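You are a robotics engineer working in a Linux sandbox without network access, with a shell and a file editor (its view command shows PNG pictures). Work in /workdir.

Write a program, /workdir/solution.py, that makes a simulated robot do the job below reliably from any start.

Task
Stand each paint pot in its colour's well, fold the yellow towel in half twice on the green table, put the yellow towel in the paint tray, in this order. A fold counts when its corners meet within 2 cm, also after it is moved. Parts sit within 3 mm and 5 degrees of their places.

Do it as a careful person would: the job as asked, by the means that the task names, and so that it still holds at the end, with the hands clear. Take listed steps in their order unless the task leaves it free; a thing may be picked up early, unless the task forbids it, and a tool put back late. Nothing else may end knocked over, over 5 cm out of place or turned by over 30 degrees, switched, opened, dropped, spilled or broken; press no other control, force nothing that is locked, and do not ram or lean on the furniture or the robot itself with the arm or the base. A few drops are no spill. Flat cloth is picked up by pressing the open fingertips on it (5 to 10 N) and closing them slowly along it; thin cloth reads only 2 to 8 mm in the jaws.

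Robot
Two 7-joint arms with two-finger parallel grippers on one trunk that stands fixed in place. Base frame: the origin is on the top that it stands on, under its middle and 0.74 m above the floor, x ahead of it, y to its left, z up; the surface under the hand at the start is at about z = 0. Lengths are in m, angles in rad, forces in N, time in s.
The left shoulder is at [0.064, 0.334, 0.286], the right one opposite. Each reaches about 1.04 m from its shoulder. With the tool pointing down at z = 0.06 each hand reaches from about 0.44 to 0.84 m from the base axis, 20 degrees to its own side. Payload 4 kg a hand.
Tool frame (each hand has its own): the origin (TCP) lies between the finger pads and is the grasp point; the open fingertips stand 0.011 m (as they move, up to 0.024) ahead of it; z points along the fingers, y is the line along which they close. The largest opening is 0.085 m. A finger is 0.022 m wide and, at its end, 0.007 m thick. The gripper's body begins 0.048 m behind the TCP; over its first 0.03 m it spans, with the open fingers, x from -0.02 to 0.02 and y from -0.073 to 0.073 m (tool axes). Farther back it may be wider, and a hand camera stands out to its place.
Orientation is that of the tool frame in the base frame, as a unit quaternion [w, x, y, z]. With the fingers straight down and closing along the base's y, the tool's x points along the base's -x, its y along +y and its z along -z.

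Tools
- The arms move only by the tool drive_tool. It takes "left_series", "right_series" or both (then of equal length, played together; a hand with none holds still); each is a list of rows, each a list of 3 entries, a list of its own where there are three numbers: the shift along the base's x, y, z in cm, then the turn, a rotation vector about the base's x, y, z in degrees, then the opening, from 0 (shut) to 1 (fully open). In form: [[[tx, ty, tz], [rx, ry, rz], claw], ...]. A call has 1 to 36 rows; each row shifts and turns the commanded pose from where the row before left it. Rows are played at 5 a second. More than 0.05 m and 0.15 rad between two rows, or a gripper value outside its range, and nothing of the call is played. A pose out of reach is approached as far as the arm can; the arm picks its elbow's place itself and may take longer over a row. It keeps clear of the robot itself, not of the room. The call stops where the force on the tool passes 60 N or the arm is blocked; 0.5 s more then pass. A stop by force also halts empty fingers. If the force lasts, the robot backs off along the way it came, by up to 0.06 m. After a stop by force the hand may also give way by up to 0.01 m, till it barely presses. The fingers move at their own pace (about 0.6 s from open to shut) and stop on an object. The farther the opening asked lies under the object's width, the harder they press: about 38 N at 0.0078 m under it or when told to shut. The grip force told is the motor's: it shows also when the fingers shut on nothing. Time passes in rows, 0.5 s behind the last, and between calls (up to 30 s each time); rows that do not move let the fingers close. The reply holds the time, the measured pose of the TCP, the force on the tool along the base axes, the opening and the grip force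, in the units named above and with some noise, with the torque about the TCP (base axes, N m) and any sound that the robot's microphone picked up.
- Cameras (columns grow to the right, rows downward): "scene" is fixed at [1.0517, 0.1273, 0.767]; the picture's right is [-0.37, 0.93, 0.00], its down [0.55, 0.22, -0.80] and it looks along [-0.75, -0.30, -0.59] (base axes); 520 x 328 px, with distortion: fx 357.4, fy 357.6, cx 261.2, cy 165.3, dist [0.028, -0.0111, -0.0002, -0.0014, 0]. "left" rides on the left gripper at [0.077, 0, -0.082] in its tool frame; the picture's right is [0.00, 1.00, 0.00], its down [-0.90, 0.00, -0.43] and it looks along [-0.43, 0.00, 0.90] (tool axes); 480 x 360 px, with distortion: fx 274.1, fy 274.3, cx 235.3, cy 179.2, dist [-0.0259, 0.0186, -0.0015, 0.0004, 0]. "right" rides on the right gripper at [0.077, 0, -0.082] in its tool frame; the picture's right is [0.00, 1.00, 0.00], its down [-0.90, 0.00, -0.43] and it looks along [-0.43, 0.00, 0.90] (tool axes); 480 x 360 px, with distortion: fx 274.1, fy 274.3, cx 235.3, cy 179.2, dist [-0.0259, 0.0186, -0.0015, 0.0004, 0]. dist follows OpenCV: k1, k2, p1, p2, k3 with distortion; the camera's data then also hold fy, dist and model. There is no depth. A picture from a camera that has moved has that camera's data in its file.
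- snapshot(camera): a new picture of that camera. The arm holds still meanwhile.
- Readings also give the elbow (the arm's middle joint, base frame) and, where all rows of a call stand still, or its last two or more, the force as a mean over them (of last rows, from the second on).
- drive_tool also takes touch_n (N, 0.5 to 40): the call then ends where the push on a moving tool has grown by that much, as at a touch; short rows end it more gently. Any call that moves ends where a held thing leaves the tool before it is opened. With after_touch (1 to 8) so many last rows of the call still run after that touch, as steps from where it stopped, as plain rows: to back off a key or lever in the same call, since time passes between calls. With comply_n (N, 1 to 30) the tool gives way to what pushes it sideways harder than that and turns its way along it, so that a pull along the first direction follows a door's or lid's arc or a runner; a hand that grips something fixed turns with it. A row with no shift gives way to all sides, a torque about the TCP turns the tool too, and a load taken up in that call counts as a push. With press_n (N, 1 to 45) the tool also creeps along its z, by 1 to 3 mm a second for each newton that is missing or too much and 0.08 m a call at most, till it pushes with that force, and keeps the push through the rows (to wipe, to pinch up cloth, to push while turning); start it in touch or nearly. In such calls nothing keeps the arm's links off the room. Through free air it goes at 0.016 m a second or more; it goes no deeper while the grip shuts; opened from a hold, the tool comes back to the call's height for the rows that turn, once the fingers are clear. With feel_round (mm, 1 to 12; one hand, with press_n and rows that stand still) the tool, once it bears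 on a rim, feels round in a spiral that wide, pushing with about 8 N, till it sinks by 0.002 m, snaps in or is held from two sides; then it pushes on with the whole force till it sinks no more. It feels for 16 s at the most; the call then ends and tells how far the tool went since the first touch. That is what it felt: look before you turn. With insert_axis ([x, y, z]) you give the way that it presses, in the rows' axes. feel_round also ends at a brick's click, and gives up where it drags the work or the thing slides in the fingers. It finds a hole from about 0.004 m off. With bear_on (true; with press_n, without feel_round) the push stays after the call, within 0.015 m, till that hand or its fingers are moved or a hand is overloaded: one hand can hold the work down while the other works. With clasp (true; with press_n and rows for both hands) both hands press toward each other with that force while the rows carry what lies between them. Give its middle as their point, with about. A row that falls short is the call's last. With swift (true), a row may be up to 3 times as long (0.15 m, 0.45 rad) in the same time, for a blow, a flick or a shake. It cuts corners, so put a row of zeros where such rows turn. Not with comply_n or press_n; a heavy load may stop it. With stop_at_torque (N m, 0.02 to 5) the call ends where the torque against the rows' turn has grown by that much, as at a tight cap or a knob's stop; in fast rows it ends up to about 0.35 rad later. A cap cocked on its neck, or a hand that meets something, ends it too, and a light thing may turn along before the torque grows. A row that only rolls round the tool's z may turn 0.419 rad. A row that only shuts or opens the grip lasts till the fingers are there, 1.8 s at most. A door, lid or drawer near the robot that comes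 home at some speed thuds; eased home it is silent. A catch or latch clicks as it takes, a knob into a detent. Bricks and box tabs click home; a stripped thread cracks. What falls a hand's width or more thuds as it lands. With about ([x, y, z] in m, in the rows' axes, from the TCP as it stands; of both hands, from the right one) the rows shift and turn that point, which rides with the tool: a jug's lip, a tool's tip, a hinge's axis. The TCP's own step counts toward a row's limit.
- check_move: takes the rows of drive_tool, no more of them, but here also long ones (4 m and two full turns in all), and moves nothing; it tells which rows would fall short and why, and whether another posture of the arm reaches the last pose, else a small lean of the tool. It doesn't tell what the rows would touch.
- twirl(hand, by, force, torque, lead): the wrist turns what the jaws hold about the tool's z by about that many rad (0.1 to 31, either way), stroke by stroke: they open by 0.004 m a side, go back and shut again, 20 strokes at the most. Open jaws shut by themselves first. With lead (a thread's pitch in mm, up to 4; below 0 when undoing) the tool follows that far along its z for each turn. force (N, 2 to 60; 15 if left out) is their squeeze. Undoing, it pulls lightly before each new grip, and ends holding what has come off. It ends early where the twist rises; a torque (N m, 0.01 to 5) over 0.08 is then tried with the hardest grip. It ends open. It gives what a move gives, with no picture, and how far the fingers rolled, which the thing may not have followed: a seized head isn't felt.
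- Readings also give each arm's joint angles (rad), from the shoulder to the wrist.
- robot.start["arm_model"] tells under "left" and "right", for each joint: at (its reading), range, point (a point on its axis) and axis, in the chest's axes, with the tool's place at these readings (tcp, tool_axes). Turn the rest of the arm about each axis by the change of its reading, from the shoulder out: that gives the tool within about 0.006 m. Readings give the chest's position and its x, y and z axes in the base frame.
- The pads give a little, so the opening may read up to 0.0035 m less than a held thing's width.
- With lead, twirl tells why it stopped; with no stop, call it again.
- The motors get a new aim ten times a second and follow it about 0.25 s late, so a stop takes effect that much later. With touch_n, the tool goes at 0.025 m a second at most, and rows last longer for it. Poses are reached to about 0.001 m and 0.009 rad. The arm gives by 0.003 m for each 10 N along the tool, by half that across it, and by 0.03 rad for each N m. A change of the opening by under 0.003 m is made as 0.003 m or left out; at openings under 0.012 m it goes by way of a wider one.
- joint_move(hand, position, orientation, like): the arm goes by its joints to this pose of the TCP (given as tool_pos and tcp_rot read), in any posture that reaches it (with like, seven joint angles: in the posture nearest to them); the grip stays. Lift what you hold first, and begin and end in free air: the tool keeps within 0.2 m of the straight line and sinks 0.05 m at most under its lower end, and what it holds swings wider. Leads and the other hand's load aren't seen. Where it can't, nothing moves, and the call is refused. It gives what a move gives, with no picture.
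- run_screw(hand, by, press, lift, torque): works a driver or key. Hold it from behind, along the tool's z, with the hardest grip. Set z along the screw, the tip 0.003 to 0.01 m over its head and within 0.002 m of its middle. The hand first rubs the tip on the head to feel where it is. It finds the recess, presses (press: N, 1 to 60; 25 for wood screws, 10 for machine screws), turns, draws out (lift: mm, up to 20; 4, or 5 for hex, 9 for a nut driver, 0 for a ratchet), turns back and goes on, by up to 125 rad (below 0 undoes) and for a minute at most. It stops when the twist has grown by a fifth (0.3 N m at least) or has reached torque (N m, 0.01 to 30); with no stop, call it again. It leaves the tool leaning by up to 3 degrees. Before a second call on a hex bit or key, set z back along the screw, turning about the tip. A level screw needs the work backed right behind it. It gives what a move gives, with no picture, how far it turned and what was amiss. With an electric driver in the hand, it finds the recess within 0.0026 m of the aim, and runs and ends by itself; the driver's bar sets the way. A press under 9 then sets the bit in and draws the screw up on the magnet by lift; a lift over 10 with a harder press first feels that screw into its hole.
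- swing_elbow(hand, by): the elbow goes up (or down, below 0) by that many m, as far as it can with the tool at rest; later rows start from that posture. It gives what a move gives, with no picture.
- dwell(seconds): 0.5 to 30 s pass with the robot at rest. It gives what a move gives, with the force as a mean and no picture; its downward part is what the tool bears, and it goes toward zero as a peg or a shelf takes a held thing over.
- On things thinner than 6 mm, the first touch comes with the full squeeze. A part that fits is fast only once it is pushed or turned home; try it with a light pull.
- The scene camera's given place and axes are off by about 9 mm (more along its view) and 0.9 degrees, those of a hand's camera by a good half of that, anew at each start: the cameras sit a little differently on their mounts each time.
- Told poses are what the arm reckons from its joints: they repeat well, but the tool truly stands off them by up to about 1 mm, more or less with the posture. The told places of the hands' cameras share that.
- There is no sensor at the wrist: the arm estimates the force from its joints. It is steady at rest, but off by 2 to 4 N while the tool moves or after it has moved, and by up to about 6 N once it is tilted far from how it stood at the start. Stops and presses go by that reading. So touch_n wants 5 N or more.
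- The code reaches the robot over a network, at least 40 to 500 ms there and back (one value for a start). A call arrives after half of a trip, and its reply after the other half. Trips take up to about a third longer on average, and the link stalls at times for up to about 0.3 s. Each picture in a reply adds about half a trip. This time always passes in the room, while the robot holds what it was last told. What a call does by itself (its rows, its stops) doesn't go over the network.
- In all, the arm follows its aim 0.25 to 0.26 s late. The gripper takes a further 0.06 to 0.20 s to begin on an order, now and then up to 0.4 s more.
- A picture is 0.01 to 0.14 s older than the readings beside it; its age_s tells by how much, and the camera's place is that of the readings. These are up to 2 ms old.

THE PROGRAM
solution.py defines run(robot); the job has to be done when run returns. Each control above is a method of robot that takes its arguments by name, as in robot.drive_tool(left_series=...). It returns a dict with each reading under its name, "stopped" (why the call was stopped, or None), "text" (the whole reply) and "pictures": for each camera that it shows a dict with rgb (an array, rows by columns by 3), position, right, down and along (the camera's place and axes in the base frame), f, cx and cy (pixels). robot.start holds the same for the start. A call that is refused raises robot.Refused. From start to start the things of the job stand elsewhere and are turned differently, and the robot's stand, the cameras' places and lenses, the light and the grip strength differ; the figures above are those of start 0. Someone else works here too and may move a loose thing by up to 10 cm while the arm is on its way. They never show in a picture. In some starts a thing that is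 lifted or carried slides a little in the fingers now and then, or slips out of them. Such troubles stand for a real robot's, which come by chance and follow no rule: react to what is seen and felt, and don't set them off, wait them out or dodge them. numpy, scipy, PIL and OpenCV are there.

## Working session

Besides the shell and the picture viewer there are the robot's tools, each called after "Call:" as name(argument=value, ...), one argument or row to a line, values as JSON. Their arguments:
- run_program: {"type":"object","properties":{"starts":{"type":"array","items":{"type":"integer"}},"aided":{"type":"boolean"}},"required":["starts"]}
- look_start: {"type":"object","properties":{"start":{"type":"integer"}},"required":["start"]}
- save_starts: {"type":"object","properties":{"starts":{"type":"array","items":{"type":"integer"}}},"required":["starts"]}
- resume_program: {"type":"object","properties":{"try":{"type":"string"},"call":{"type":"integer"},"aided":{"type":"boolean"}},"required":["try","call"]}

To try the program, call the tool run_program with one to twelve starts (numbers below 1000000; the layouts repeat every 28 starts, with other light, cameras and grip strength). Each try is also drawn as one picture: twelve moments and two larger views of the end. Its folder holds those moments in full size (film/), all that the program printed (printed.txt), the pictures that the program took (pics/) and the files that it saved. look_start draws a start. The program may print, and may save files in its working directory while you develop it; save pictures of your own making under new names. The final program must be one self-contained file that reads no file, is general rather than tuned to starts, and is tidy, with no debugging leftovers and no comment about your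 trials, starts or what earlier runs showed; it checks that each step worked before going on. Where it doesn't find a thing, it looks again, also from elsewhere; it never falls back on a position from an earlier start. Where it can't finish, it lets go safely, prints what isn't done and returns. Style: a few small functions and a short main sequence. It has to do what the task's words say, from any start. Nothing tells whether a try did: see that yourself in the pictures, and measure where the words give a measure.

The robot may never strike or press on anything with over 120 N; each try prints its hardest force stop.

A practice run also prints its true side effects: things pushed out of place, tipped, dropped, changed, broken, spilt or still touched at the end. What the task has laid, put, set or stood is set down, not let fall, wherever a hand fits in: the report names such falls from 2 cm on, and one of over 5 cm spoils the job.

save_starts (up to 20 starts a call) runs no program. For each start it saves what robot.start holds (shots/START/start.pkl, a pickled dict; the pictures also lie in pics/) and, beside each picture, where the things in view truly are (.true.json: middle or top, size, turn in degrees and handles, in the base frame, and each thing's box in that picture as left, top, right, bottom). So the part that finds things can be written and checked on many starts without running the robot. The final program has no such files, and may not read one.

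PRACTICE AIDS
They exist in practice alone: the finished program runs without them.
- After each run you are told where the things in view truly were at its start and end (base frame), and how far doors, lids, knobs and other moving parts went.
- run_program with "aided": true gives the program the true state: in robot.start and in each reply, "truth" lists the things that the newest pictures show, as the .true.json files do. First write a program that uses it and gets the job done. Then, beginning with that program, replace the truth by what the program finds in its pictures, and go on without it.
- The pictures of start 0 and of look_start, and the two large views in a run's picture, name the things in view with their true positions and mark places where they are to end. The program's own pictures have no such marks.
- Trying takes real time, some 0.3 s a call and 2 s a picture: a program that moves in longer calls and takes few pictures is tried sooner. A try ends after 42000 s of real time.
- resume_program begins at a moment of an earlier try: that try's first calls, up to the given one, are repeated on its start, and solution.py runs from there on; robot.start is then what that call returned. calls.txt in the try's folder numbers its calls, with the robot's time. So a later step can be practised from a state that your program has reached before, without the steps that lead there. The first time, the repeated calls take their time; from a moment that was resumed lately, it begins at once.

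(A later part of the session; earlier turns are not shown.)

```bash
cd /workdir && cat dev/devlog.py dev/exp4.py dev/viz.py
```

```text
# ---------------------------------------------------------------- DEV ONLY
import os, time, pickle, re, traceback
np.set_printoptions(precision=4,suppress=True,linewidth=200)
_T0=time.time()
try: START=int(re.search(r'start(\d+)',os.getcwd()).group(1))
except Exception: START=-1
def log(*a):
    with open('log.txt','a') as f: print(*a,file=f)
class Spy:
    """logs every call and keeps pictures with the truth"""
    def __init__(s,robot):
        s._r=robot; s.start=robot.start; s.Refused=robot.Refused; s.truth=robot.start.get('truth'); s.n=0; s.last=dict(robot.start); s.tag=''
    def __getattr__(s,name):
        def call(**kw):
            rep=getattr(s._r,name)(**kw); s.n+=1
            if rep.get('truth'): s.truth=rep['truth']
            s.last.update({k:v for k,v in rep.items() if k not in('pictures','truth')})
            if name=='snapshot':
                p=rep['pictures'][kw['camera']]
                pickle.dump(dict(pic={k:v for k,v in p.items() if k!='rgb'},png=cv2.imencode('.png',p['rgb'][:,:,::-1])[1],truth=rep.get('truth'),reading={k:v for k,v in s.last.items() if k not in ('pictures','truth','arm_model')},camera=kw['camera'],tag=s.tag),open('s%03d_%s.pkl'%(s.n,kw['camera']),'wb'))
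                log('[%d] snap'%s.n,kw['camera'],s.tag)
            elif name=='drive_tool':
                for h in HANDS:
                    if h+'_series' in kw:
                        log('[%d] t=%.1f r=%.0f'%(s.n,rep['clock'],time.time()-_T0),h[0].upper(),len(kw[h+'_series']),{k:v for k,v in kw.items() if 'series' not in k} or '',rep[h+'_tool_pos'],'F',rep[h+'_force'],'gap',rep[h+'_finger_gap'],'q',np.round(rep[h+'_joint angles'],1).tolist(),(rep['stopped'] or '')[:110],[str(v)[:120] for k,v in rep.items() if 'reach' in k or 'sound' in k or 'micro' in k] or '')
            return rep
        return call
    def thing(s,name):
        t=[t for t in s.truth if t['name']==name and 'centre' in t]
        return t[0] if t else None
    def show(s,label=''):
        t=s.thing('yellow towel')
        if t is None: log('TOWEL not in view'); return None
        c=np.array(t['own_corners'])
        log('TOWEL',label,c.tolist(),'open',t['lies_open'],'top',t['top_z'],'sides',np.round([np.linalg.norm(c[i]-c[(i+1)%4]) for i in range(4)],3),'diag',np.round([np.linalg.norm(c[0]-c[2]),np.linalg.norm(c[1]-c[3])],3),{k:v for k,v in t.items() if k not in('name','own_corners','lies_open','top_z','box','corners')})
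        return c
def true_world(arms,truth):
    tr=[t for t in truth if t['name']=='paint tray' and 'centre' in t][0]
    tray=Rectangle(tr['centre'][:2],tr['yaw']-90,[0.175,0.136])
    arms.table=Rectangle(tray.world([-0.135,-0.31]),tray.yaw,[0.34,0.59])
    for t in truth:
        if 'pot' in t['name']: arms.things[t['name']]=balls_along(t['centre'][:2]+[0.012],t['centre'][:2]+[0.033],2,0.02)
    return tray

def snap(robot,c,tag=''):
    robot.tag=tag
    return robot.snapshot(camera=c)['pictures'][c]

def view_pose(arms,hand,xy,height,yaws=range(0,360,15)):
    best=None
    for tilt in (12,0):
      for yaw in yaws:
        R=tool_axes(pose_at([0,0],0,yaw,tilt)); cam=R@[0.077,0,-0.082]; look=R@np.array([-np.sin(np.radians(13)),0,np.cos(np.radians(13))])
        c=np.r_[xy,0]-look*height/-look[2]
        pose=np.r_[c-cam,yaw,tilt]
        r=arms.room(hand,pose)[0]
        cost=abs(arms.unwound(hand,pose)[3]-arms.pose(hand)[3])/90+(12-tilt)/6
        if r>0.004 and (best is None or cost<best[0]): best=(cost,pose)
def look(robot,arms,hand,xy,height,tag,yaws=(0,180,20,-20,160,200)):
    p=view_pose(arms,hand,xy,height,yaws)
    if p is None:
        arms.rest(other_hand(hand)); p=view_pose(arms,hand,xy,height,yaws)
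    if p is None: p=view_pose(arms,hand,xy,height)
    log('look',arms.travel(hand,p,opening=1.0)); snap(robot,hand,tag); return robot.show(tag)
def tip_pose(xy,z,y,t):
    tip=tool_axes(pose_at([0,0],0,y,t))[:,2]*TIP
    return np.r_[np.r_[xy,z+0.011*abs(np.sin(np.radians(t)))]-tip,y,t]
def grasp_pose(arms,hand,xy,yaw,free=0,other=None,tilts=(0,-10,10,-17,-24,-31,-38)):
    best=None
    for dy in np.arange(-free,free+1,10):
        for y in (yaw+dy,yaw+dy+180):
            for t in tilts:
                pose=tip_pose(xy,0.001,y,t)
                ps=[pose,at_height(pose,0.07),at_height(pose,0.125)]
                r=arms.room(hand,np.array(ps),0.4,other=other,ignore=list(arms.things)).min()
                cost=abs(t)+abs(dy)*0.4+abs(wrap(y-arms.bearing(hand,pose)-180))*0.03
                if r>0.003 and (best is None or cost<best[0]): best=(cost,pose)
    return None if best is None else best[1]
def pinch(arms,hand,pose,opening=0.4,press=7,above=0.012):
    log('pinch',hand,pose,arms.travel(hand,at_height(pose,pose[2]+above),opening=opening,lowest=0.12))
    arms.move(hand,at_height(pose,pose[2]-0.016),step=0.01,touch_n=6)
    arms.play({hand:np.array([arms.pose(hand)]*6)},{hand:np.r_[np.linspace(opening,0,5),0]},press_n=press)
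    return arms.gap(hand)
def both(arms,stops,step=0.04,**kw):
    paths=arms.straight(stops,step)
    log('room',[round(arms.room(h,paths[h],other=paths.get(other_hand(h))).min(),3) for h in paths])
    return arms.play(paths,**kw)
def spread(robot,arms,y_mid,yaws,near=0.18,far=0.43):
    P={h:arms.pose(h) for h in HANDS}; S={'left':1,'right':-1}
    both(arms,{h:[at_height(P[h],0.1),pose_at(P[h][:2]*0.5+0.5*np.array([0.25,y_mid+S[h]*0.15]),0.22,P[h][3],P[h][4]/2),pose_at([near+0.02,y_mid+S[h]*0.15],0.33,yaws[h])] for h in HANDS})
    log('stretch',both(arms,{h:[pose_at([near+0.02,y_mid+S[h]*0.19],0.33,yaws[h])] for h in HANDS},0.01,touch_n=5))
    snap(robot,'scene','hang'); robot.show('hang')
    ys={h:arms.pose(h)[1]-S[h]*0.002 for h in HANDS}; log('width',ys['left']-ys['right'])
    both(arms,{h:[pose_at([near,ys[h]],0.30,yaws[h]),pose_at([near+0.03,ys[h]],0.24,yaws[h]),pose_at([near+0.14,ys[h]],0.12,yaws[h]),pose_at([far-0.03,ys[h]],0.055,yaws[h]),pose_at([far,ys[h]],0.038,yaws[h])] for h in HANDS})
    snap(robot,'scene','laid held'); robot.show('laid held')
    arms.grip({h:0.35 for h in HANDS})
    both(arms,{h:[at_height(arms.pose(h),0.14)] for h in HANDS})
def nearest(y,cands): return min([c+k*360 for c in cands for k in(-1,0,1,2)],key=lambda a:abs(a-y))
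def run(robot):
    robot=Spy(robot); arms=Arms(robot); tray=true_world(arms,robot.truth); arms.things={}
    V=(START-15)//28; y_mid=-0.25
    arms.rest('right')
    for h,k in (('left',2),('right',3)):
        snap(robot,'scene'); c=robot.show(); cen=np.array(robot.thing('yellow towel')['centre'])
        u=unit((cen-c[k])[:2]); pose=grasp_pose(arms,h,c[k][:2]+0.033*u,heading(u),free=60)
        if pose is None: log('no grasp'); return
        log('gap',pinch(arms,h,pose))
        if h=='left':
            p=arms.pose(h); arms.move(h,at_height(p,0.05),pose_at([0.39,-0.09],0.06,p[3]))
    for rnd in range(3):
        spread(robot,arms,y_mid,{h:nearest(arms.pose(h)[3],[90,270]) if V%2==0 else nearest(arms.pose(h)[3],[135,315] if h=='left' else [45,225]) for h in HANDS})
        arms.rest('left'); c=look(robot,arms,'right',[0.32,y_mid],0.44,'laid%d'%rnd)
        if robot.thing('yellow towel')['lies_open']>0.95 or rnd==2: break
        near=sorted(np.argsort(c[:,0])[:2],key=lambda k:-c[k][1]); cen=np.array(robot.thing('yellow towel')['centre'])
        for h,k in zip(HANDS,near):
            u=unit(np.sign((cen-c[k])[:2])); pose=grasp_pose(arms,h,c[k][:2]+0.035*u,heading(u),free=60,other=False)
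            if h=='left': arms.rest('right')
            if pose is None: log('no grasp'); return
            log('gap',pinch(arms,h,pose))
    if robot.thing('yellow towel')['lies_open']<0.85: return
    # fold 1
    mode=['perp','par','diag','scoop'][V%4]; log('fold1',mode)
    near=sorted(np.argsort(c[:,0])[:2],key=lambda k:-c[k][1]); far=sorted(np.argsort(c[:,0])[2:],key=lambda k:-c[k][1])
    G={}; arms.rest('right')
    for i,h in enumerate(HANDS):
        ea=unit((c[far[i]]-c[near[i]])[:2]); eb=unit((c[near[1-i]]-c[near[i]])[:2])
        a,b,yaw={'perp':(0.027,0.02,heading(eb)),'par':(0.018,0.028,heading(ea)),'diag':(0.023,0.023,heading(ea+eb)),'scoop':(0.008,0.025,heading(eb))}[mode]
        pose=grasp_pose(arms,h,c[near[i]][:2]+a*ea+b*eb,yaw,other=False)
        if pose is None: log('no grasp'); return
        log('gap',pinch(arms,h,pose,opening=0.55 if mode=='scoop' else 0.4)); snap(robot,h,'pinched')
        eb2=unit((c[far[1-i]]-c[far[i]])[:2])
        G[h]=(c[near[i]][:2]+a*ea+b*eb,c[far[i]][:2]-(a-0.005)*ea+b*eb2,arms.pose(h))
    both(arms,{h:[tip_pose(s+(e-s)*f,z,p[3],p[4]*w) for f,z,w in ((0.04,0.03,1),(0.25,0.08,0.8),(0.5,0.095,0.4),(0.8,0.055,0),(1,0.014,0))] for h,(s,e,p) in G.items()},0.03)
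    snap(robot,'left','fold held'); snap(robot,'right','fold held'); robot.show('fold held')
    arms.grip({h:0.3 for h in HANDS})
    both(arms,{h:[at_height(arms.pose(h),0.14)] for h in HANDS})
    arms.rest('left'); c=look(robot,arms,'right',[0.38,y_mid],0.36,'fold1')
    log('FOLD1',mode,[(c[near[i]]-c[far[i]]).round(3).tolist() for i in (0,1)])
    # fold 2: right end over to the left end
    mode=['mid','scoop','wide'][V%3]; log('fold2',mode)
    R=(c[near[1]]+c[far[1]])[:2]/2; L=(c[near[0]]+c[far[0]])[:2]/2; ea=unit(L-R); eb=left_of(ea)
    a,b,op={'mid':(0.028,0.06,0.4),'scoop':(0.012,0.06,0.65),'wide':(0.036,0.06,0.65)}[mode]
    s,e=R+a*ea+b*eb,L-(a-0.005)*ea+b*eb
    pose=grasp_pose(arms,'right',s,heading(eb))
    log('gap',pinch(arms,'right',pose,opening=op,above=0.02)); snap(robot,'right','pinched'); p=arms.pose('right')
    both(arms,{'right':[tip_pose(s+(e-s)*f,z,p[3],p[4]*w) for f,z,w in ((0.04,0.035,1),(0.25,0.11,0.8),(0.5,0.13,0.4),(0.8,0.075,0),(1,0.02,0))]},0.03)
    snap(robot,'right','fold held'); snap(robot,'scene','fold held'); robot.show('fold held')
    arms.grip({'right':0.4}); arms.move('right',at_height(arms.pose('right'),0.14))
    c=look(robot,arms,'right',[0.39,y_mid+0.1],0.3,'fold2')
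    log('FOLD2',mode,(c-c.mean(0)).round(3).tolist(),'max',distance(c[:,None],c[None]).max())
    # carry
    mode=['open','centre','closed','corner'][(V//3)%4]; log('carry',mode)
    K=c[:,:2].mean(0); T=tray.world([0,0.025])
    a,b,op,yaw={'open':(0.032,0.065,0.6,heading(eb)),'centre':(0.095,0.07,0.75,heading(ea)),'closed':(0.175,0.07,0.75,heading(eb)),'corner':(0.03,0.03,0.5,heading(eb-ea))}[mode]
    s=K-a*ea+b*eb; pose=grasp_pose(arms,'right',s,yaw)
    log('gap',pinch(arms,'right',pose,opening=op,above=0.035,press=9)); snap(robot,'right','pinched'); p=arms.pose('right')
    if mode=='centre':
        yaw=p[3]+(90 if arms.room('right',pose_at(T,0.1,p[3]+90))[0]>0 else -90)
        both(arms,{'right':[at_height(p,0.19),pose_at(T,0.19,yaw)]},0.03); snap(robot,'scene','carry'); robot.show('carry')
        arms.move('right',pose_at(T,0.055,yaw),step=0.025)
    else:
        turn=90 if mode=='closed' else -90
        q=np.r_[s+(K-0.1*ea+0.07*eb-s)*1.0]
        both(arms,{'right':[pose_at(q,0.17,p[3]),pose_at(q,0.3,p[3]),pose_at(T-[0.1,0],0.3,p[3]+turn)]},0.03); snap(robot,'scene','carry'); robot.show('carry')
        both(arms,{'right':[pose_at(T-[0.1,0],0.22,p[3]+turn),pose_at(T-[0.03,0],0.13,p[3]+turn),pose_at(T+[0.07,0],0.055,p[3]+turn)]},0.03)
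    arms.grip({'right':0.55}); arms.move('right',at_height(arms.pose('right'),0.16))
    c=look(robot,arms,'right',T,0.33,'tray',range(0,360,15))
    log('CARRY',mode,(c-c.mean(0)).round(3).tolist(),'max',distance(c[:,None],c[None]).max())
import numpy as np, cv2, json, pickle
def load(path):
    p=json.load(open(path.replace('.png','.json'))); p={k:(np.array(v) if isinstance(v,list) else v) for k,v in p.items()}
    p['rgb']=cv2.imread(path)[:,:,::-1].copy(); return p
def proj(p,X):
    X=np.asarray(X,float).reshape(-1,3)
    R=np.array([p['right'],p['down'],p['along']]); c=(X-p['position'])@R.T
    K=np.array([[p['f'],0,p['cx']],[0,p['fy'],p['cy']],[0,0,1]])
    return cv2.projectPoints(c,np.zeros(3),np.zeros(3),K,p['dist'])[0].reshape(-1,2)
def ray(p,uv):
    K=np.array([[p['f'],0,p['cx']],[0,p['fy'],p['cy']],[0,0,1]])
    n=cv2.undistortPoints(np.array(uv,float).reshape(-1,1,2),K,p['dist']).reshape(-1,2)
    return np.c_[n,np.ones(len(n))]@np.array([p['right'],p['down'],p['along']])
def tri(obs):
    A=np.zeros((3,3));b=np.zeros(3)
    for p,uv in obs:
        d=ray(p,uv)[0];d/=np.linalg.norm(d);M=np.eye(3)-np.outer(d,d);A+=M;b+=M@p['position']
    return np.linalg.solve(A,b)
def grid(ims,n):
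    h=max(i.shape[0] for i in ims);w=max(i.shape[1] for i in ims)
    ims=[cv2.copyMakeBorder(i,0,h-i.shape[0],0,w-i.shape[1],0) for i in ims]
    while len(ims)%n: ims.append(np.zeros_like(ims[0]))
    return np.vstack([np.hstack(ims[i:i+n]) for i in range(0,len(ims),n)])
import glob,re
def snaps(d):
    out=[]
    for f in sorted(glob.glob(d+'/s[0-9]*.pkl')):
        s=pickle.load(open(f,'rb')); s['pic']['rgb']=cv2.imdecode(s['png'],1)[:,:,::-1].copy(); s['file']=f; out.append(s)
    return out
def towel(s):
    t=[t for t in (s['truth'] or []) if t['name']=='yellow towel']
    return t[0] if t else None
def marked(s,zoom=None,size=(384,288),mark=True):
    im=s['pic']['rgb'][:,:,::-1].copy(); t=towel(s)
    o=np.zeros(2);k=1.0
    if zoom and t is not None:
        c=proj(s['pic'],t['centre'])[0]; d=np.linalg.norm(np.array(t['centre'])-s['pic']['position']); w=zoom*s['pic']['f']/d
        k=size[0]/w; o=c-np.array(size)/2/k
    else: k=size[0]/im.shape[1]
    im=cv2.warpAffine(im,np.array([[k,0,-o[0]*k],[0,k,-o[1]*k]]),size,flags=cv2.INTER_CUBIC)
    if t is not None and mark:
        for i,uv in enumerate(proj(s['pic'],t['own_corners'])):
            if np.abs(uv).max()<5000: cv2.putText(im,str(i),tuple(np.int32((uv-o)*k+[-4,4])),0,0.45,(0,0,255),1)
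    cv2.putText(im,re.search(r'start(\d+)',s['file']).group(1)+' '+s['file'].split('/')[-1][1:4]+' '+s['tag'],(3,14),0,0.5,(255,255,255),1)
    return im
```

Call:
run_program(
  starts=[15,43,71,99,127,155,183,211,239,267,295,323],
  aided=true,
)

```text
start 15: the program ran to its end; ended at 159 s after 54 calls; force stops 1, the hardest at 71 N; side effects: none; picture: runs/007_start15/film.png
truly, at the start (base frame, m): yellow paint pot middle [0.317, -0.434, 0.024], turned 69.0 degrees; orange paint pot middle [0.144, -0.506, 0.024], turned 111.0 degrees; red paint pot middle [0.34, -0.521, 0.024], turned 62.0 degrees; pink paint pot middle [0.033, -0.429, 0.024], turned -97.0 degrees; purple paint pot middle [0.299, -0.651, 0.024], turned 166.0 degrees; blue paint pot middle [0.36, -0.582, 0.024], turned -98.0 degrees; teal paint pot middle [0.072, -0.574, 0.024], turned -1.0 degrees; green paint pot middle [0.194, -0.614, 0.024], turned 19.0 degrees; black paint pot middle [0.112, -0.651, 0.024], turned 96.0 degrees; yellow towel middle [0.251, -0.197, 0.02], its own corners [[0.212, -0.323, 0.001], [0.312, -0.217, 0.001], [0.255, -0.065, 0.001], [0.129, -0.248, 0.001]], 29% lying open; green table top [0.151, -0.2, 0.0], turned -90.0 degrees; paint tray top [0.286, 0.135, 0.005], turned 90.0 degrees; paint tray middle [0.286, 0.11, 0.013], turned 90.0 degrees; folded orange shirt middle [0.279, -1.07, 0.031], turned 91.0 degrees; folded orange shirt middle [0.276, -1.074, 0.01], turned 89.0 degrees
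truly, at the end (base frame, m): yellow paint pot middle [0.328, -0.44, 0.024], turned 91.0 degrees; orange paint pot middle [0.144, -0.506, 0.024], turned 111.0 degrees; red paint pot middle [0.34, -0.521, 0.024], turned 62.0 degrees; pink paint pot middle [0.033, -0.429, 0.024], turned -97.0 degrees; purple paint pot middle [0.299, -0.651, 0.024], turned 166.0 degrees; blue paint pot middle [0.36, -0.582, 0.024], turned -98.0 degrees; teal paint pot middle [0.072, -0.574, 0.024], turned -1.0 degrees; green paint pot middle [0.194, -0.614, 0.024], turned 19.0 degrees; black paint pot middle [0.112, -0.651, 0.024], turned 96.0 degrees; yellow towel middle [0.274, -0.37, 0.013], its own corners [[0.405, -0.459, 0.001], [0.156, -0.3, 0.001], [0.363, -0.212, 0.004], [0.199, -0.389, 0.013]], 44% lying open; paint tray top [0.286, 0.135, 0.005], turned 90.0 degrees

start 43: the program ran to its end; ended at 131 s after 54 calls; force stops 1, the hardest at 70 N; side effects: none; picture: runs/007_start43/film.png
truly, at the start (base frame, m): yellow paint pot middle [0.317, -0.434, 0.024], turned 69.0 degrees; orange paint pot middle [0.144, -0.506, 0.024], turned 111.0 degrees; red paint pot middle [0.34, -0.521, 0.024], turned 62.0 degrees; pink paint pot middle [0.033, -0.429, 0.024], turned -97.0 degrees; purple paint pot middle [0.299, -0.651, 0.024], turned 166.0 degrees; blue paint pot middle [0.36, -0.582, 0.024], turned -98.0 degrees; teal paint pot middle [0.072, -0.574, 0.024], turned -1.0 degrees; green paint pot middle [0.194, -0.614, 0.024], turned 19.0 degrees; black paint pot middle [0.112, -0.651, 0.024], turned 96.0 degrees; yellow towel middle [0.251, -0.197, 0.02], its own corners [[0.212, -0.323, 0.001], [0.312, -0.217, 0.001], [0.255,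 -0.065, 0.001], [0.129, -0.248, 0.001]], 29% lying open; green table top [0.151, -0.2, 0.0], turned -90.0 degrees; paint tray top [0.286, 0.135, 0.005], turned 90.0 degrees; paint tray middle [0.286, 0.11, 0.013], turned 90.0 degrees
truly, at the end (base frame, m): yellow paint pot middle [0.318, -0.435, 0.024], turned 67.0 degrees; orange paint pot middle [0.144, -0.506, 0.024], turned 111.0 degrees; red paint pot middle [0.34, -0.521, 0.024], turned 62.0 degrees; pink paint pot middle [0.033, -0.429, 0.024], turned -97.0 degrees; purple paint pot middle [0.299, -0.651, 0.024], turned 166.0 degrees; blue paint pot middle [0.36, -0.582, 0.024], turned -98.0 degrees; teal paint pot middle [0.072, -0.574, 0.024], turned -1.0 degrees; green paint pot middle [0.194, -0.614, 0.024], turned 19.0 degrees; black paint pot middle [0.112, -0.651, 0.024], turned 96.0 degrees; yellow towel middle [0.346, -0.1, 0.018], its own corners [[0.275, -0.156, 0.003], [0.353, -0.049, 0.022], [0.311, -0.062, 0.003], [0.189, -0.133, 0.018]], 24% lying open; green table top [0.151, -0.2, 0.0], turned -90.0 degrees; paint tray top [0.286, 0.135, 0.005], turned 90.0 degrees

start 71: the program ran to its end; ended at 163 s after 54 calls; force stops 0; side effects: none; picture: runs/007_start71/film.png
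truly, at the start (base frame, m): yellow paint pot middle [0.317, -0.434, 0.024], turned 69.0 degrees; orange paint pot middle [0.144, -0.506, 0.024], turned 111.0 degrees; red paint pot middle [0.34, -0.521, 0.024], turned 62.0 degrees; pink paint pot middle [0.033, -0.429, 0.024], turned -97.0 degrees; purple paint pot middle [0.299, -0.651, 0.024], turned 166.0 degrees; blue paint pot middle [0.36, -0.582, 0.024], turned -98.0 degrees; teal paint pot middle [0.072, -0.574, 0.024], turned -1.0 degrees; green paint pot middle [0.194, -0.614, 0.024], turned 19.0 degrees; black paint pot middle [0.112, -0.651, 0.024], turned 96.0 degrees; yellow towel middle [0.251, -0.197, 0.02], its own corners [[0.212, -0.323, 0.001], [0.312, -0.217, 0.001], [0.255, -0.065, 0.001], [0.129, -0.248, 0.001]], 29% lying open; green table top [0.151, -0.2, 0.0], turned -90.0 degrees; paint tray top [0.286, 0.135, 0.005], turned 90.0 degrees; paint tray middle [0.286, 0.11, 0.013], turned 90.0 degrees
truly, at the end (base frame, m): yellow paint pot middle [0.317, -0.434, 0.024], turned 69.0 degrees; orange paint pot middle [0.144, -0.506, 0.024], turned 111.0 degrees; red paint pot middle [0.34, -0.521, 0.024], turned 62.0 degrees; pink paint pot middle [0.033, -0.429, 0.024], turned -97.0 degrees; purple paint pot middle [0.299, -0.651, 0.024], turned 166.0 degrees; blue paint pot middle [0.36, -0.582, 0.024], turned -98.0 degrees; teal paint pot middle [0.072, -0.574, 0.024], turned -1.0 degrees; green paint pot middle [0.194, -0.614, 0.024], turned 19.0 degrees; black paint pot middle [0.112, -0.651, 0.024], turned 96.0 degrees; yellow towel middle [0.217, -0.116, 0.018], its own corners [[0.063, -0.211, 0.002], [0.089, -0.064, 0.001], [0.18, -0.051, 0.001], [0.284, -0.16, 0.002]],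 44% lying open; green table top [0.151, -0.2, 0.0], turned -90.0 degrees; paint tray top [0.286, 0.135, 0.005], turned 90.0 degrees

start 99: the program ran to its end; ended at 145 s after 55 calls; force stops 0; side effects: none; picture: runs/007_start99/film.png
truly, at the start (base frame, m): yellow paint pot middle [0.317, -0.434, 0.024], turned 69.0 degrees; orange paint pot middle [0.144, -0.506, 0.024], turned 111.0 degrees; red paint pot middle [0.34, -0.521, 0.024], turned 62.0 degrees; pink paint pot middle [0.033, -0.429, 0.024], turned -97.0 degrees; purple paint pot middle [0.299, -0.651, 0.024], turned 166.0 degrees; blue paint pot middle [0.36, -0.582, 0.024], turned -98.0 degrees; teal paint pot middle [0.072, -0.574, 0.024], turned -1.0 degrees; green paint pot middle [0.194, -0.614, 0.024], turned 19.0 degrees; black paint pot middle [0.112, -0.651, 0.024], turned 96.0 degrees; yellow towel middle [0.251, -0.197, 0.02], its own corners [[0.212, -0.323, 0.001], [0.312, -0.217, 0.001], [0.255, -0.065, 0.001], [0.129, -0.248, 0.001]], 29% lying open; green table top [0.151, -0.2, 0.0], turned -90.0 degrees; paint tray top [0.286, 0.135, 0.005], turned 90.0 degrees; paint tray middle [0.286, 0.11, 0.013], turned 90.0 degrees
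truly, at the end (base frame, m): orange paint pot middle [0.144, -0.506, 0.024], turned 111.0 degrees; red paint pot middle [0.34, -0.521, 0.024], turned 62.0 degrees; pink paint pot middle [0.033, -0.429, 0.024], turned -97.0 degrees; purple paint pot middle [0.299, -0.651, 0.024], turned 166.0 degrees; blue paint pot middle [0.36, -0.582, 0.024], turned -98.0 degrees; teal paint pot middle [0.072, -0.574, 0.024], turned -1.0 degrees; green paint pot middle [0.194, -0.614, 0.024], turned 19.0 degrees; black paint pot middle [0.112, -0.651, 0.024], turned 96.0 degrees; yellow towel middle [0.308, -0.354, 0.021], its own corners [[0.433, -0.409, 0.001], [0.244, -0.39, 0.02], [0.262, -0.346, 0.003], [0.28, -0.429, 0.001]], 25% lying open; green table top [0.151, -0.2, 0.0], turned -90.0 degrees; paint tray top [0.286, 0.135, 0.005], turned 90.0 degrees

start 127: the program ran to its end; ended at 149 s after 55 calls; force stops 1, the hardest at 70 N; side effects: none; picture: runs/007_start127/film.png
truly, at the start (base frame, m): yellow paint pot middle [0.317, -0.434, 0.024], turned 69.0 degrees; orange paint pot middle [0.144, -0.506, 0.024], turned 111.0 degrees; red paint pot middle [0.34, -0.521, 0.024], turned 62.0 degrees; pink paint pot middle [0.033, -0.429, 0.024], turned -97.0 degrees; purple paint pot middle [0.299, -0.651, 0.024], turned 166.0 degrees; blue paint pot middle [0.36, -0.582, 0.024], turned -98.0 degrees; teal paint pot middle [0.072, -0.574, 0.024], turned -1.0 degrees; green paint pot middle [0.194, -0.614, 0.024], turned 19.0 degrees; black paint pot middle [0.112, -0.651, 0.024], turned 96.0 degrees; yellow towel middle [0.251, -0.197, 0.02], its own corners [[0.212, -0.323, 0.001], [0.312, -0.217, 0.001], [0.255, -0.065,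 0.001], [0.129, -0.248, 0.001]], 29% lying open; green table top [0.151, -0.2, 0.0], turned -90.0 degrees; paint tray top [0.286, 0.135, 0.005], turned 90.0 degrees; paint tray middle [0.286, 0.11, 0.013], turned 90.0 degrees; folded orange shirt middle [0.279, -1.07, 0.031], turned 91.0 degrees; folded orange shirt middle [0.276, -1.074, 0.01], turned 89.0 degrees
truly, at the end (base frame, m): yellow paint pot middle [0.318, -0.435, 0.024], turned 67.0 degrees; orange paint pot middle [0.144, -0.506, 0.024], turned 111.0 degrees; red paint pot middle [0.34, -0.521, 0.024], turned 62.0 degrees; pink paint pot middle [0.033, -0.429, 0.024], turned -97.0 degrees; purple paint pot middle [0.299, -0.651, 0.024], turned 166.0 degrees; blue paint pot middle [0.36, -0.582, 0.024], turned -98.0 degrees; teal paint pot middle [0.072, -0.574, 0.024], turned -1.0 degrees; green paint pot middle [0.194, -0.614, 0.024], turned 19.0 degrees; black paint pot middle [0.112, -0.651, 0.024], turned 96.0 degrees; yellow towel middle [0.348, -0.074, 0.024], its own corners [[0.224, -0.128, 0.011], [0.267, -0.033, 0.028], [0.324, -0.044, 0.001], [0.23, -0.106, 0.001]], 26% lying open; green table top [0.151, -0.2, 0.0], turned -90.0 degrees; paint tray top [0.286, 0.135, 0.005], turned 90.0 degrees

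start 155: the program ran to its end; ended at 161 s after 54 calls; force stops 0; side effects: paint pot yellow on the floor; picture: runs/007_start155/film.png
truly, at the start (base frame, m): yellow paint pot middle [0.317, -0.434, 0.024], turned 69.0 degrees; orange paint pot middle [0.144, -0.506, 0.024], turned 111.0 degrees; red paint pot middle [0.341, -0.521, 0.024], turned 62.0 degrees; pink paint pot middle [0.033, -0.429, 0.024], turned -97.0 degrees; purple paint pot middle [0.299, -0.651, 0.024], turned 166.0 degrees; blue paint pot middle [0.36, -0.582, 0.024], turned -98.0 degrees; teal paint pot middle [0.072, -0.574, 0.024], turned -1.0 degrees; green paint pot middle [0.194, -0.613, 0.024], turned 19.0 degrees; black paint pot middle [0.112, -0.651, 0.024], turned 96.0 degrees; yellow towel middle [0.251, -0.197, 0.02], its own corners [[0.213, -0.323, 0.001], [0.312, -0.217, 0.001], [0.255, -0.065, 0.001], [0.13, -0.248, 0.001]], 29% lying open; paint tray top [0.286, 0.135, 0.005], turned 90.0 degrees; paint tray middle [0.286, 0.11, 0.013], turned 90.0 degrees
truly, at the end (base frame, m): orange paint pot middle [0.144, -0.506, 0.024], turned 111.0 degrees; red paint pot middle [0.341, -0.521, 0.024], turned 62.0 degrees; pink paint pot middle [0.033, -0.429, 0.024], turned -97.0 degrees; purple paint pot middle [0.299, -0.651, 0.024], turned 166.0 degrees; blue paint pot middle [0.36, -0.582, 0.024], turned -98.0 degrees; teal paint pot middle [0.072, -0.574, 0.024], turned -1.0 degrees; green paint pot middle [0.194, -0.613, 0.024], turned 19.0 degrees; black paint pot middle [0.112, -0.651, 0.024], turned 96.0 degrees; yellow towel middle [0.314, -0.413, 0.017], its own corners [[0.363, -0.349, 0.001], [0.247, -0.468, 0.008], [0.141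, -0.407, 0.006], [0.315, -0.432, 0.001]], 26% lying open; green table top [0.151, -0.2, 0.0], turned -90.0 degrees; paint tray top [0.286, 0.135, 0.005], turned 90.0 degrees

start 183: the program ran to its end; ended at 159 s after 54 calls; force stops 0; side effects: none; picture: runs/007_start183/film.png
truly, at the start (base frame, m): yellow paint pot middle [0.317, -0.434, 0.024], turned 69.0 degrees; orange paint pot middle [0.144, -0.506, 0.024], turned 111.0 degrees; red paint pot middle [0.34, -0.521, 0.024], turned 62.0 degrees; pink paint pot middle [0.033, -0.429, 0.024], turned -97.0 degrees; purple paint pot middle [0.299, -0.651, 0.024], turned 166.0 degrees; blue paint pot middle [0.36, -0.582, 0.024], turned -98.0 degrees; teal paint pot middle [0.072, -0.574, 0.024], turned -1.0 degrees; green paint pot middle [0.194, -0.614, 0.024], turned 19.0 degrees; black paint pot middle [0.112, -0.651, 0.024], turned 96.0 degrees; yellow towel middle [0.251, -0.197, 0.02], its own corners [[0.212, -0.323, 0.001], [0.312, -0.217, 0.001], [0.255, -0.065, 0.001], [0.129, -0.248, 0.001]], 29% lying open; green table top [0.151, -0.2, 0.0], turned -90.0 degrees; paint tray top [0.286, 0.135, 0.005], turned 90.0 degrees; paint tray middle [0.286, 0.11, 0.013], turned 90.0 degrees; folded orange shirt middle [0.279, -1.07, 0.031], turned 91.0 degrees; folded orange shirt middle [0.276, -1.074, 0.01], turned 89.0 degrees
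truly, at the end (base frame, m): yellow paint pot middle [0.319, -0.428, 0.024], turned 57.0 degrees; orange paint pot middle [0.144, -0.506, 0.024], turned 111.0 degrees; red paint pot middle [0.34, -0.521, 0.024], turned 62.0 degrees; pink paint pot middle [0.033, -0.429, 0.024], turned -97.0 degrees; purple paint pot middle [0.299, -0.651, 0.024], turned 166.0 degrees; blue paint pot middle [0.36, -0.582, 0.024], turned -98.0 degrees; teal paint pot middle [0.072, -0.574, 0.024], turned -1.0 degrees; green paint pot middle [0.194, -0.614, 0.024], turned 19.0 degrees; black paint pot middle [0.112, -0.651, 0.024], turned 96.0 degrees; yellow towel middle [0.312, -0.093, 0.018], its own corners [[0.411, -0.15, 0.008], [0.273, -0.062, 0.001], [0.414, -0.043, 0.043], [0.194, -0.083, 0.001]], 25% lying open; green table top [0.151, -0.2, 0.0], turned -90.0 degrees; paint tray top [0.286, 0.135, 0.005], turned 90.0 degrees

start 211: the program ran to its end; ended at 184 s after 57 calls; force stops 0; side effects: none; picture: runs/007_start211/film.png
truly, at the start (base frame, m): yellow paint pot middle [0.317, -0.434, 0.024], turned 69.0 degrees; orange paint pot middle [0.144, -0.506, 0.024], turned 111.0 degrees; red paint pot middle [0.34, -0.521, 0.024], turned 62.0 degrees; pink paint pot middle [0.033, -0.429, 0.024], turned -97.0 degrees; purple paint pot middle [0.299, -0.651, 0.024], turned 166.0 degrees; blue paint pot middle [0.36, -0.582, 0.024], turned -98.0 degrees; teal paint pot middle [0.072, -0.574, 0.024], turned -1.0 degrees; green paint pot middle [0.194, -0.614, 0.024], turned 19.0 degrees; black paint pot middle [0.112, -0.651, 0.024], turned 96.0 degrees; yellow towel middle [0.251, -0.197, 0.02], its own corners [[0.212, -0.323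, 0.001], [0.312, -0.217, 0.001], [0.255, -0.065, 0.001], [0.129, -0.248, 0.001]], 29% lying open; green table top [0.151, -0.2, 0.0], turned -90.0 degrees; paint tray top [0.286, 0.135, 0.005], turned 90.0 degrees; folded orange shirt middle [0.279, -1.07, 0.031], turned 91.0 degrees; folded orange shirt middle [0.276, -1.074, 0.01], turned 89.0 degrees; paint tray middle [0.286, 0.11, 0.013], turned 90.0 degrees
truly, at the end (base frame, m): yellow paint pot middle [0.265, -0.392, 0.024], turned 69.0 degrees; orange paint pot middle [0.144, -0.506, 0.024], turned 111.0 degrees; red paint pot middle [0.34, -0.521, 0.024], turned 62.0 degrees; pink paint pot middle [0.033, -0.429, 0.024], turned -97.0 degrees; purple paint pot middle [0.299, -0.651, 0.024], turned 166.0 degrees; blue paint pot middle [0.36, -0.582, 0.024], turned -98.0 degrees; teal paint pot middle [0.072, -0.574, 0.024], turned -1.0 degrees; green paint pot middle [0.194, -0.614, 0.024], turned 19.0 degrees; black paint pot middle [0.112, -0.651, 0.024], turned 96.0 degrees; yellow towel middle [0.304, -0.093, 0.015], its own corners [[0.214, -0.027, 0.004], [0.224, -0.051, 0.001], [0.316, -0.027, 0.014], [0.409, -0.044, 0.014]], 24% lying open; green table top [0.151, -0.2, 0.0], turned -90.0 degrees; paint tray top [0.286, 0.135, 0.005], turned 90.0 degrees

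start 239: the program ran to its end; ended at 137 s after 56 calls; force stops 0; side effects: none; picture: runs/007_start239/film.png
truly, at the start (base frame, m): yellow paint pot middle [0.317, -0.434, 0.024], turned 69.0 degrees; orange paint pot middle [0.144, -0.506, 0.024], turned 111.0 degrees; red paint pot middle [0.341, -0.521, 0.024], turned 62.0 degrees; pink paint pot middle [0.033, -0.429, 0.024], turned -97.0 degrees; purple paint pot middle [0.299, -0.651, 0.024], turned 166.0 degrees; blue paint pot middle [0.36, -0.582, 0.024], turned -98.0 degrees; teal paint pot middle [0.072, -0.574, 0.024], turned -1.0 degrees; green paint pot middle [0.194, -0.613, 0.024], turned 19.0 degrees; black paint pot middle [0.112, -0.651, 0.024], turned 96.0 degrees; yellow towel middle [0.251, -0.197, 0.02], its own corners [[0.213, -0.323, 0.001], [0.312, -0.217, 0.001], [0.255, -0.065, 0.001], [0.13, -0.248, 0.001]], 29% lying open; paint tray top [0.286, 0.135, 0.005], turned 90.0 degrees; paint tray middle [0.286, 0.11, 0.013], turned 90.0 degrees
truly, at the end (base frame, m): yellow paint pot middle [0.321, -0.436, 0.024], turned 63.0 degrees; orange paint pot middle [0.144, -0.506, 0.024], turned 111.0 degrees; red paint pot middle [0.341, -0.521, 0.024], turned 62.0 degrees; pink paint pot middle [0.033, -0.429, 0.024], turned -97.0 degrees; purple paint pot middle [0.299, -0.651, 0.024], turned 166.0 degrees; blue paint pot middle [0.36, -0.582, 0.024], turned -98.0 degrees; teal paint pot middle [0.072, -0.574, 0.024], turned -1.0 degrees; green paint pot middle [0.194, -0.613, 0.024], turned 19.0 degrees; black paint pot middle [0.112, -0.651, 0.024], turned 96.0 degrees; yellow towel middle [0.282, -0.389, 0.014], its own corners [[0.399, -0.498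, 0.001], [0.152, -0.394, 0.001], [0.351, -0.286, 0.002], [0.179, -0.374, 0.004]], 33% lying open; green table top [0.151, -0.2, 0.0], turned -90.0 degrees; paint tray top [0.286, 0.135, 0.005], turned 90.0 degrees

start 267: the program ran to its end; ended at 144 s after 55 calls; force stops 2, the hardest at 85 N; side effects: tea towel is still touched; picture: runs/007_start267/film.png
truly, at the start (base frame, m): yellow paint pot middle [0.317, -0.434, 0.024], turned 69.0 degrees; orange paint pot middle [0.144, -0.506, 0.024], turned 111.0 degrees; red paint pot middle [0.34, -0.521, 0.024], turned 62.0 degrees; pink paint pot middle [0.033, -0.429, 0.024], turned -97.0 degrees; purple paint pot middle [0.299, -0.651, 0.024], turned 166.0 degrees; blue paint pot middle [0.36, -0.582, 0.024], turned -98.0 degrees; teal paint pot middle [0.072, -0.574, 0.024], turned -1.0 degrees; green paint pot middle [0.194, -0.614, 0.024], turned 19.0 degrees; black paint pot middle [0.112, -0.651, 0.024], turned 96.0 degrees; yellow towel middle [0.251, -0.197, 0.02], its own corners [[0.212, -0.323, 0.001], [0.312, -0.217, 0.001], [0.255, -0.065, 0.001], [0.129, -0.248, 0.001]], 29% lying open; green table top [0.151, -0.2, 0.0], turned -90.0 degrees; paint tray top [0.286, 0.135, 0.005], turned 90.0 degrees; paint tray middle [0.286, 0.11, 0.013], turned 90.0 degrees; folded orange shirt middle [0.279, -1.07, 0.031], turned 91.0 degrees; folded orange shirt middle [0.276, -1.074, 0.01], turned 89.0 degrees
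truly, at the end (base frame, m): orange paint pot middle [0.144, -0.506, 0.024], turned 111.0 degrees; red paint pot middle [0.34, -0.521, 0.024], turned 62.0 degrees; pink paint pot middle [0.033, -0.429, 0.024], turned -97.0 degrees; purple paint pot middle [0.299, -0.651, 0.024], turned 166.0 degrees; blue paint pot middle [0.36, -0.582, 0.024], turned -98.0 degrees; teal paint pot middle [0.072, -0.574, 0.024], turned -1.0 degrees; green paint pot middle [0.194, -0.614, 0.024], turned 19.0 degrees; black paint pot middle [0.112, -0.651, 0.024], turned 96.0 degrees; yellow towel middle [0.28, -0.366, 0.012], its own corners [[0.317, -0.51, 0.001], [0.195, -0.313, 0.012], [0.263, -0.42, 0.001], [0.165, -0.38, 0.001]], 33% lying open; paint tray top [0.286, 0.135, 0.005], turned 90.0 degrees; paint tray middle [0.286, 0.11, 0.013], turned 90.0 degrees

start 295: the program crashed; ended at 89 s after 37 calls; force stops 1, the hardest at 100 N; side effects: none; picture: runs/007_start295/film.png
truly, at the start (base frame, m): yellow paint pot middle [0.317, -0.434, 0.024], turned 69.0 degrees; orange paint pot middle [0.144, -0.506, 0.024], turned 111.0 degrees; red paint pot middle [0.34, -0.521, 0.024], turned 62.0 degrees; pink paint pot middle [0.033, -0.429, 0.024], turned -97.0 degrees; purple paint pot middle [0.299, -0.651, 0.024], turned 166.0 degrees; blue paint pot middle [0.36, -0.582, 0.024], turned -98.0 degrees; teal paint pot middle [0.072, -0.574, 0.024], turned -1.0 degrees; green paint pot middle [0.194, -0.614, 0.024], turned 19.0 degrees; black paint pot middle [0.112, -0.651, 0.024], turned 96.0 degrees; yellow towel middle [0.251, -0.197, 0.02], its own corners [[0.212, -0.323, 0.001], [0.312, -0.217, 0.001], [0.255, -0.065, 0.001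], [0.129, -0.248, 0.001]], 29% lying open; paint tray top [0.286, 0.135, 0.005], turned 90.0 degrees; paint tray middle [0.286, 0.11, 0.013], turned 90.0 degrees; folded orange shirt middle [0.279, -1.07, 0.031], turned 91.0 degrees; folded orange shirt middle [0.276, -1.074, 0.01], turned 89.0 degrees
truly, at the end (base frame, m): orange paint pot middle [0.144, -0.506, 0.024], turned 111.0 degrees; red paint pot middle [0.34, -0.521, 0.024], turned 62.0 degrees; pink paint pot middle [0.033, -0.429, 0.024], turned -97.0 degrees; purple paint pot middle [0.299, -0.651, 0.024], turned 166.0 degrees; blue paint pot middle [0.36, -0.582, 0.024], turned -98.0 degrees; teal paint pot middle [0.072, -0.574, 0.024], turned -1.0 degrees; green paint pot middle [0.194, -0.614, 0.024], turned 19.0 degrees; black paint pot middle [0.112, -0.651, 0.024], turned 96.0 degrees; yellow towel middle [0.278, -0.448, 0.021], its own corners [[0.204, -0.421, 0.011], [0.249, -0.431, 0.001], [0.205, -0.403, 0.01], [0.429, -0.392, 0.015]], 23% lying open; green table top [0.151, -0.2, 0.0], turned -90.0 degrees; paint tray top [0.286, 0.135, 0.005], turned 90.0 degrees
Traceback (most recent call last):
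  File "solution.py", line 424, in run
    arms.rest('left'); c=look(robot,arms,'right',[0.32,y_mid],0.44,'laid%d'%rnd)
                         ~~~~^^^^^^^^^^^^^^^^^^^^^^^^^^^^^^^^^^^^^^^^^^^^^^^^^^^
  File "solution.py", line 376, in look
    log('look',arms.travel(hand,p,opening=1.0)); snap(robot,hand,tag); return robot.show(tag)
               ~~~~~~~~~~~^^^^^^^^^^^^^^^^^^^^
  File "solution.py", line 292, in travel
    path = self.route(hand, goal, lowest)
  File "solution.py", line 229, in route
    start, goal = self.pose(hand), self.unwound(hand, goal)
                                   ~~~~~~~~~~~~^^^^^^^^^^^^
  File "solution.py", line 186, in unwound
    middle = self.bearing(hand, pose) + 180
             ~~~~~~~~~~~~^^^^^^^^^^^^
  File "solution.py", line 182, in bearing
    return heading(poses[..., :3] - HAND_LENGTH * tool_axes(poses)[..., 2] - SHOULDER[hand])
                   ~~~~~^^^^^^^^^
TypeError: 'NoneType' object is not subscriptable

start 323: the program ran to its end; ended at 169 s after 56 calls; force stops 0; side effects: none; picture: runs/007_start323/film.png
truly, at the start (base frame, m): yellow paint pot middle [0.317, -0.434, 0.024], turned 69.0 degrees; orange paint pot middle [0.144, -0.506, 0.024], turned 111.0 degrees; red paint pot middle [0.34, -0.521, 0.024], turned 62.0 degrees; pink paint pot middle [0.033, -0.429, 0.024], turned -97.0 degrees; purple paint pot middle [0.299, -0.651, 0.024], turned 166.0 degrees; blue paint pot middle [0.36, -0.582, 0.024], turned -98.0 degrees; teal paint pot middle [0.072, -0.574, 0.024], turned -1.0 degrees; green paint pot middle [0.194, -0.614, 0.024], turned 19.0 degrees; black paint pot middle [0.112, -0.651, 0.024], turned 96.0 degrees; yellow towel middle [0.251, -0.197, 0.02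], its own corners [[0.212, -0.323, 0.001], [0.312, -0.217, 0.001], [0.255, -0.065, 0.001], [0.129, -0.248, 0.001]], 29% lying open; green table top [0.151, -0.2, 0.0], turned -90.0 degrees; paint tray top [0.286, 0.135, 0.005], turned 90.0 degrees; paint tray middle [0.286, 0.11, 0.013], turned 90.0 degrees
truly, at the end (base frame, m): yellow paint pot middle [0.358, -0.433, 0.017], turned 101.0 degrees; orange paint pot middle [0.144, -0.506, 0.024], turned 111.0 degrees; red paint pot middle [0.34, -0.521, 0.024], turned 62.0 degrees; pink paint pot middle [0.033, -0.429, 0.024], turned -97.0 degrees; purple paint pot middle [0.299, -0.651, 0.024], turned 166.0 degrees; blue paint pot middle [0.36, -0.582, 0.024], turned -98.0 degrees; teal paint pot middle [0.072, -0.574, 0.024], turned -1.0 degrees; green paint pot middle [0.194, -0.614, 0.024], turned 19.0 degrees; black paint pot middle [0.112, -0.651, 0.024], turned 96.0 degrees; yellow towel middle [0.263, -0.383, 0.014], its own corners [[0.393, -0.439, 0.024], [0.203, -0.423, 0.001], [0.106, -0.295, 0.021], [0.19, -0.378, 0.029]], 33% lying open; green table top [0.151, -0.2, 0.0], turned -90.0 degrees; paint tray top [0.286, 0.135, 0.005], turned 90.0 degrees; paint tray middle [0.286, 0.11, 0.013], turned 90.0 degrees
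```

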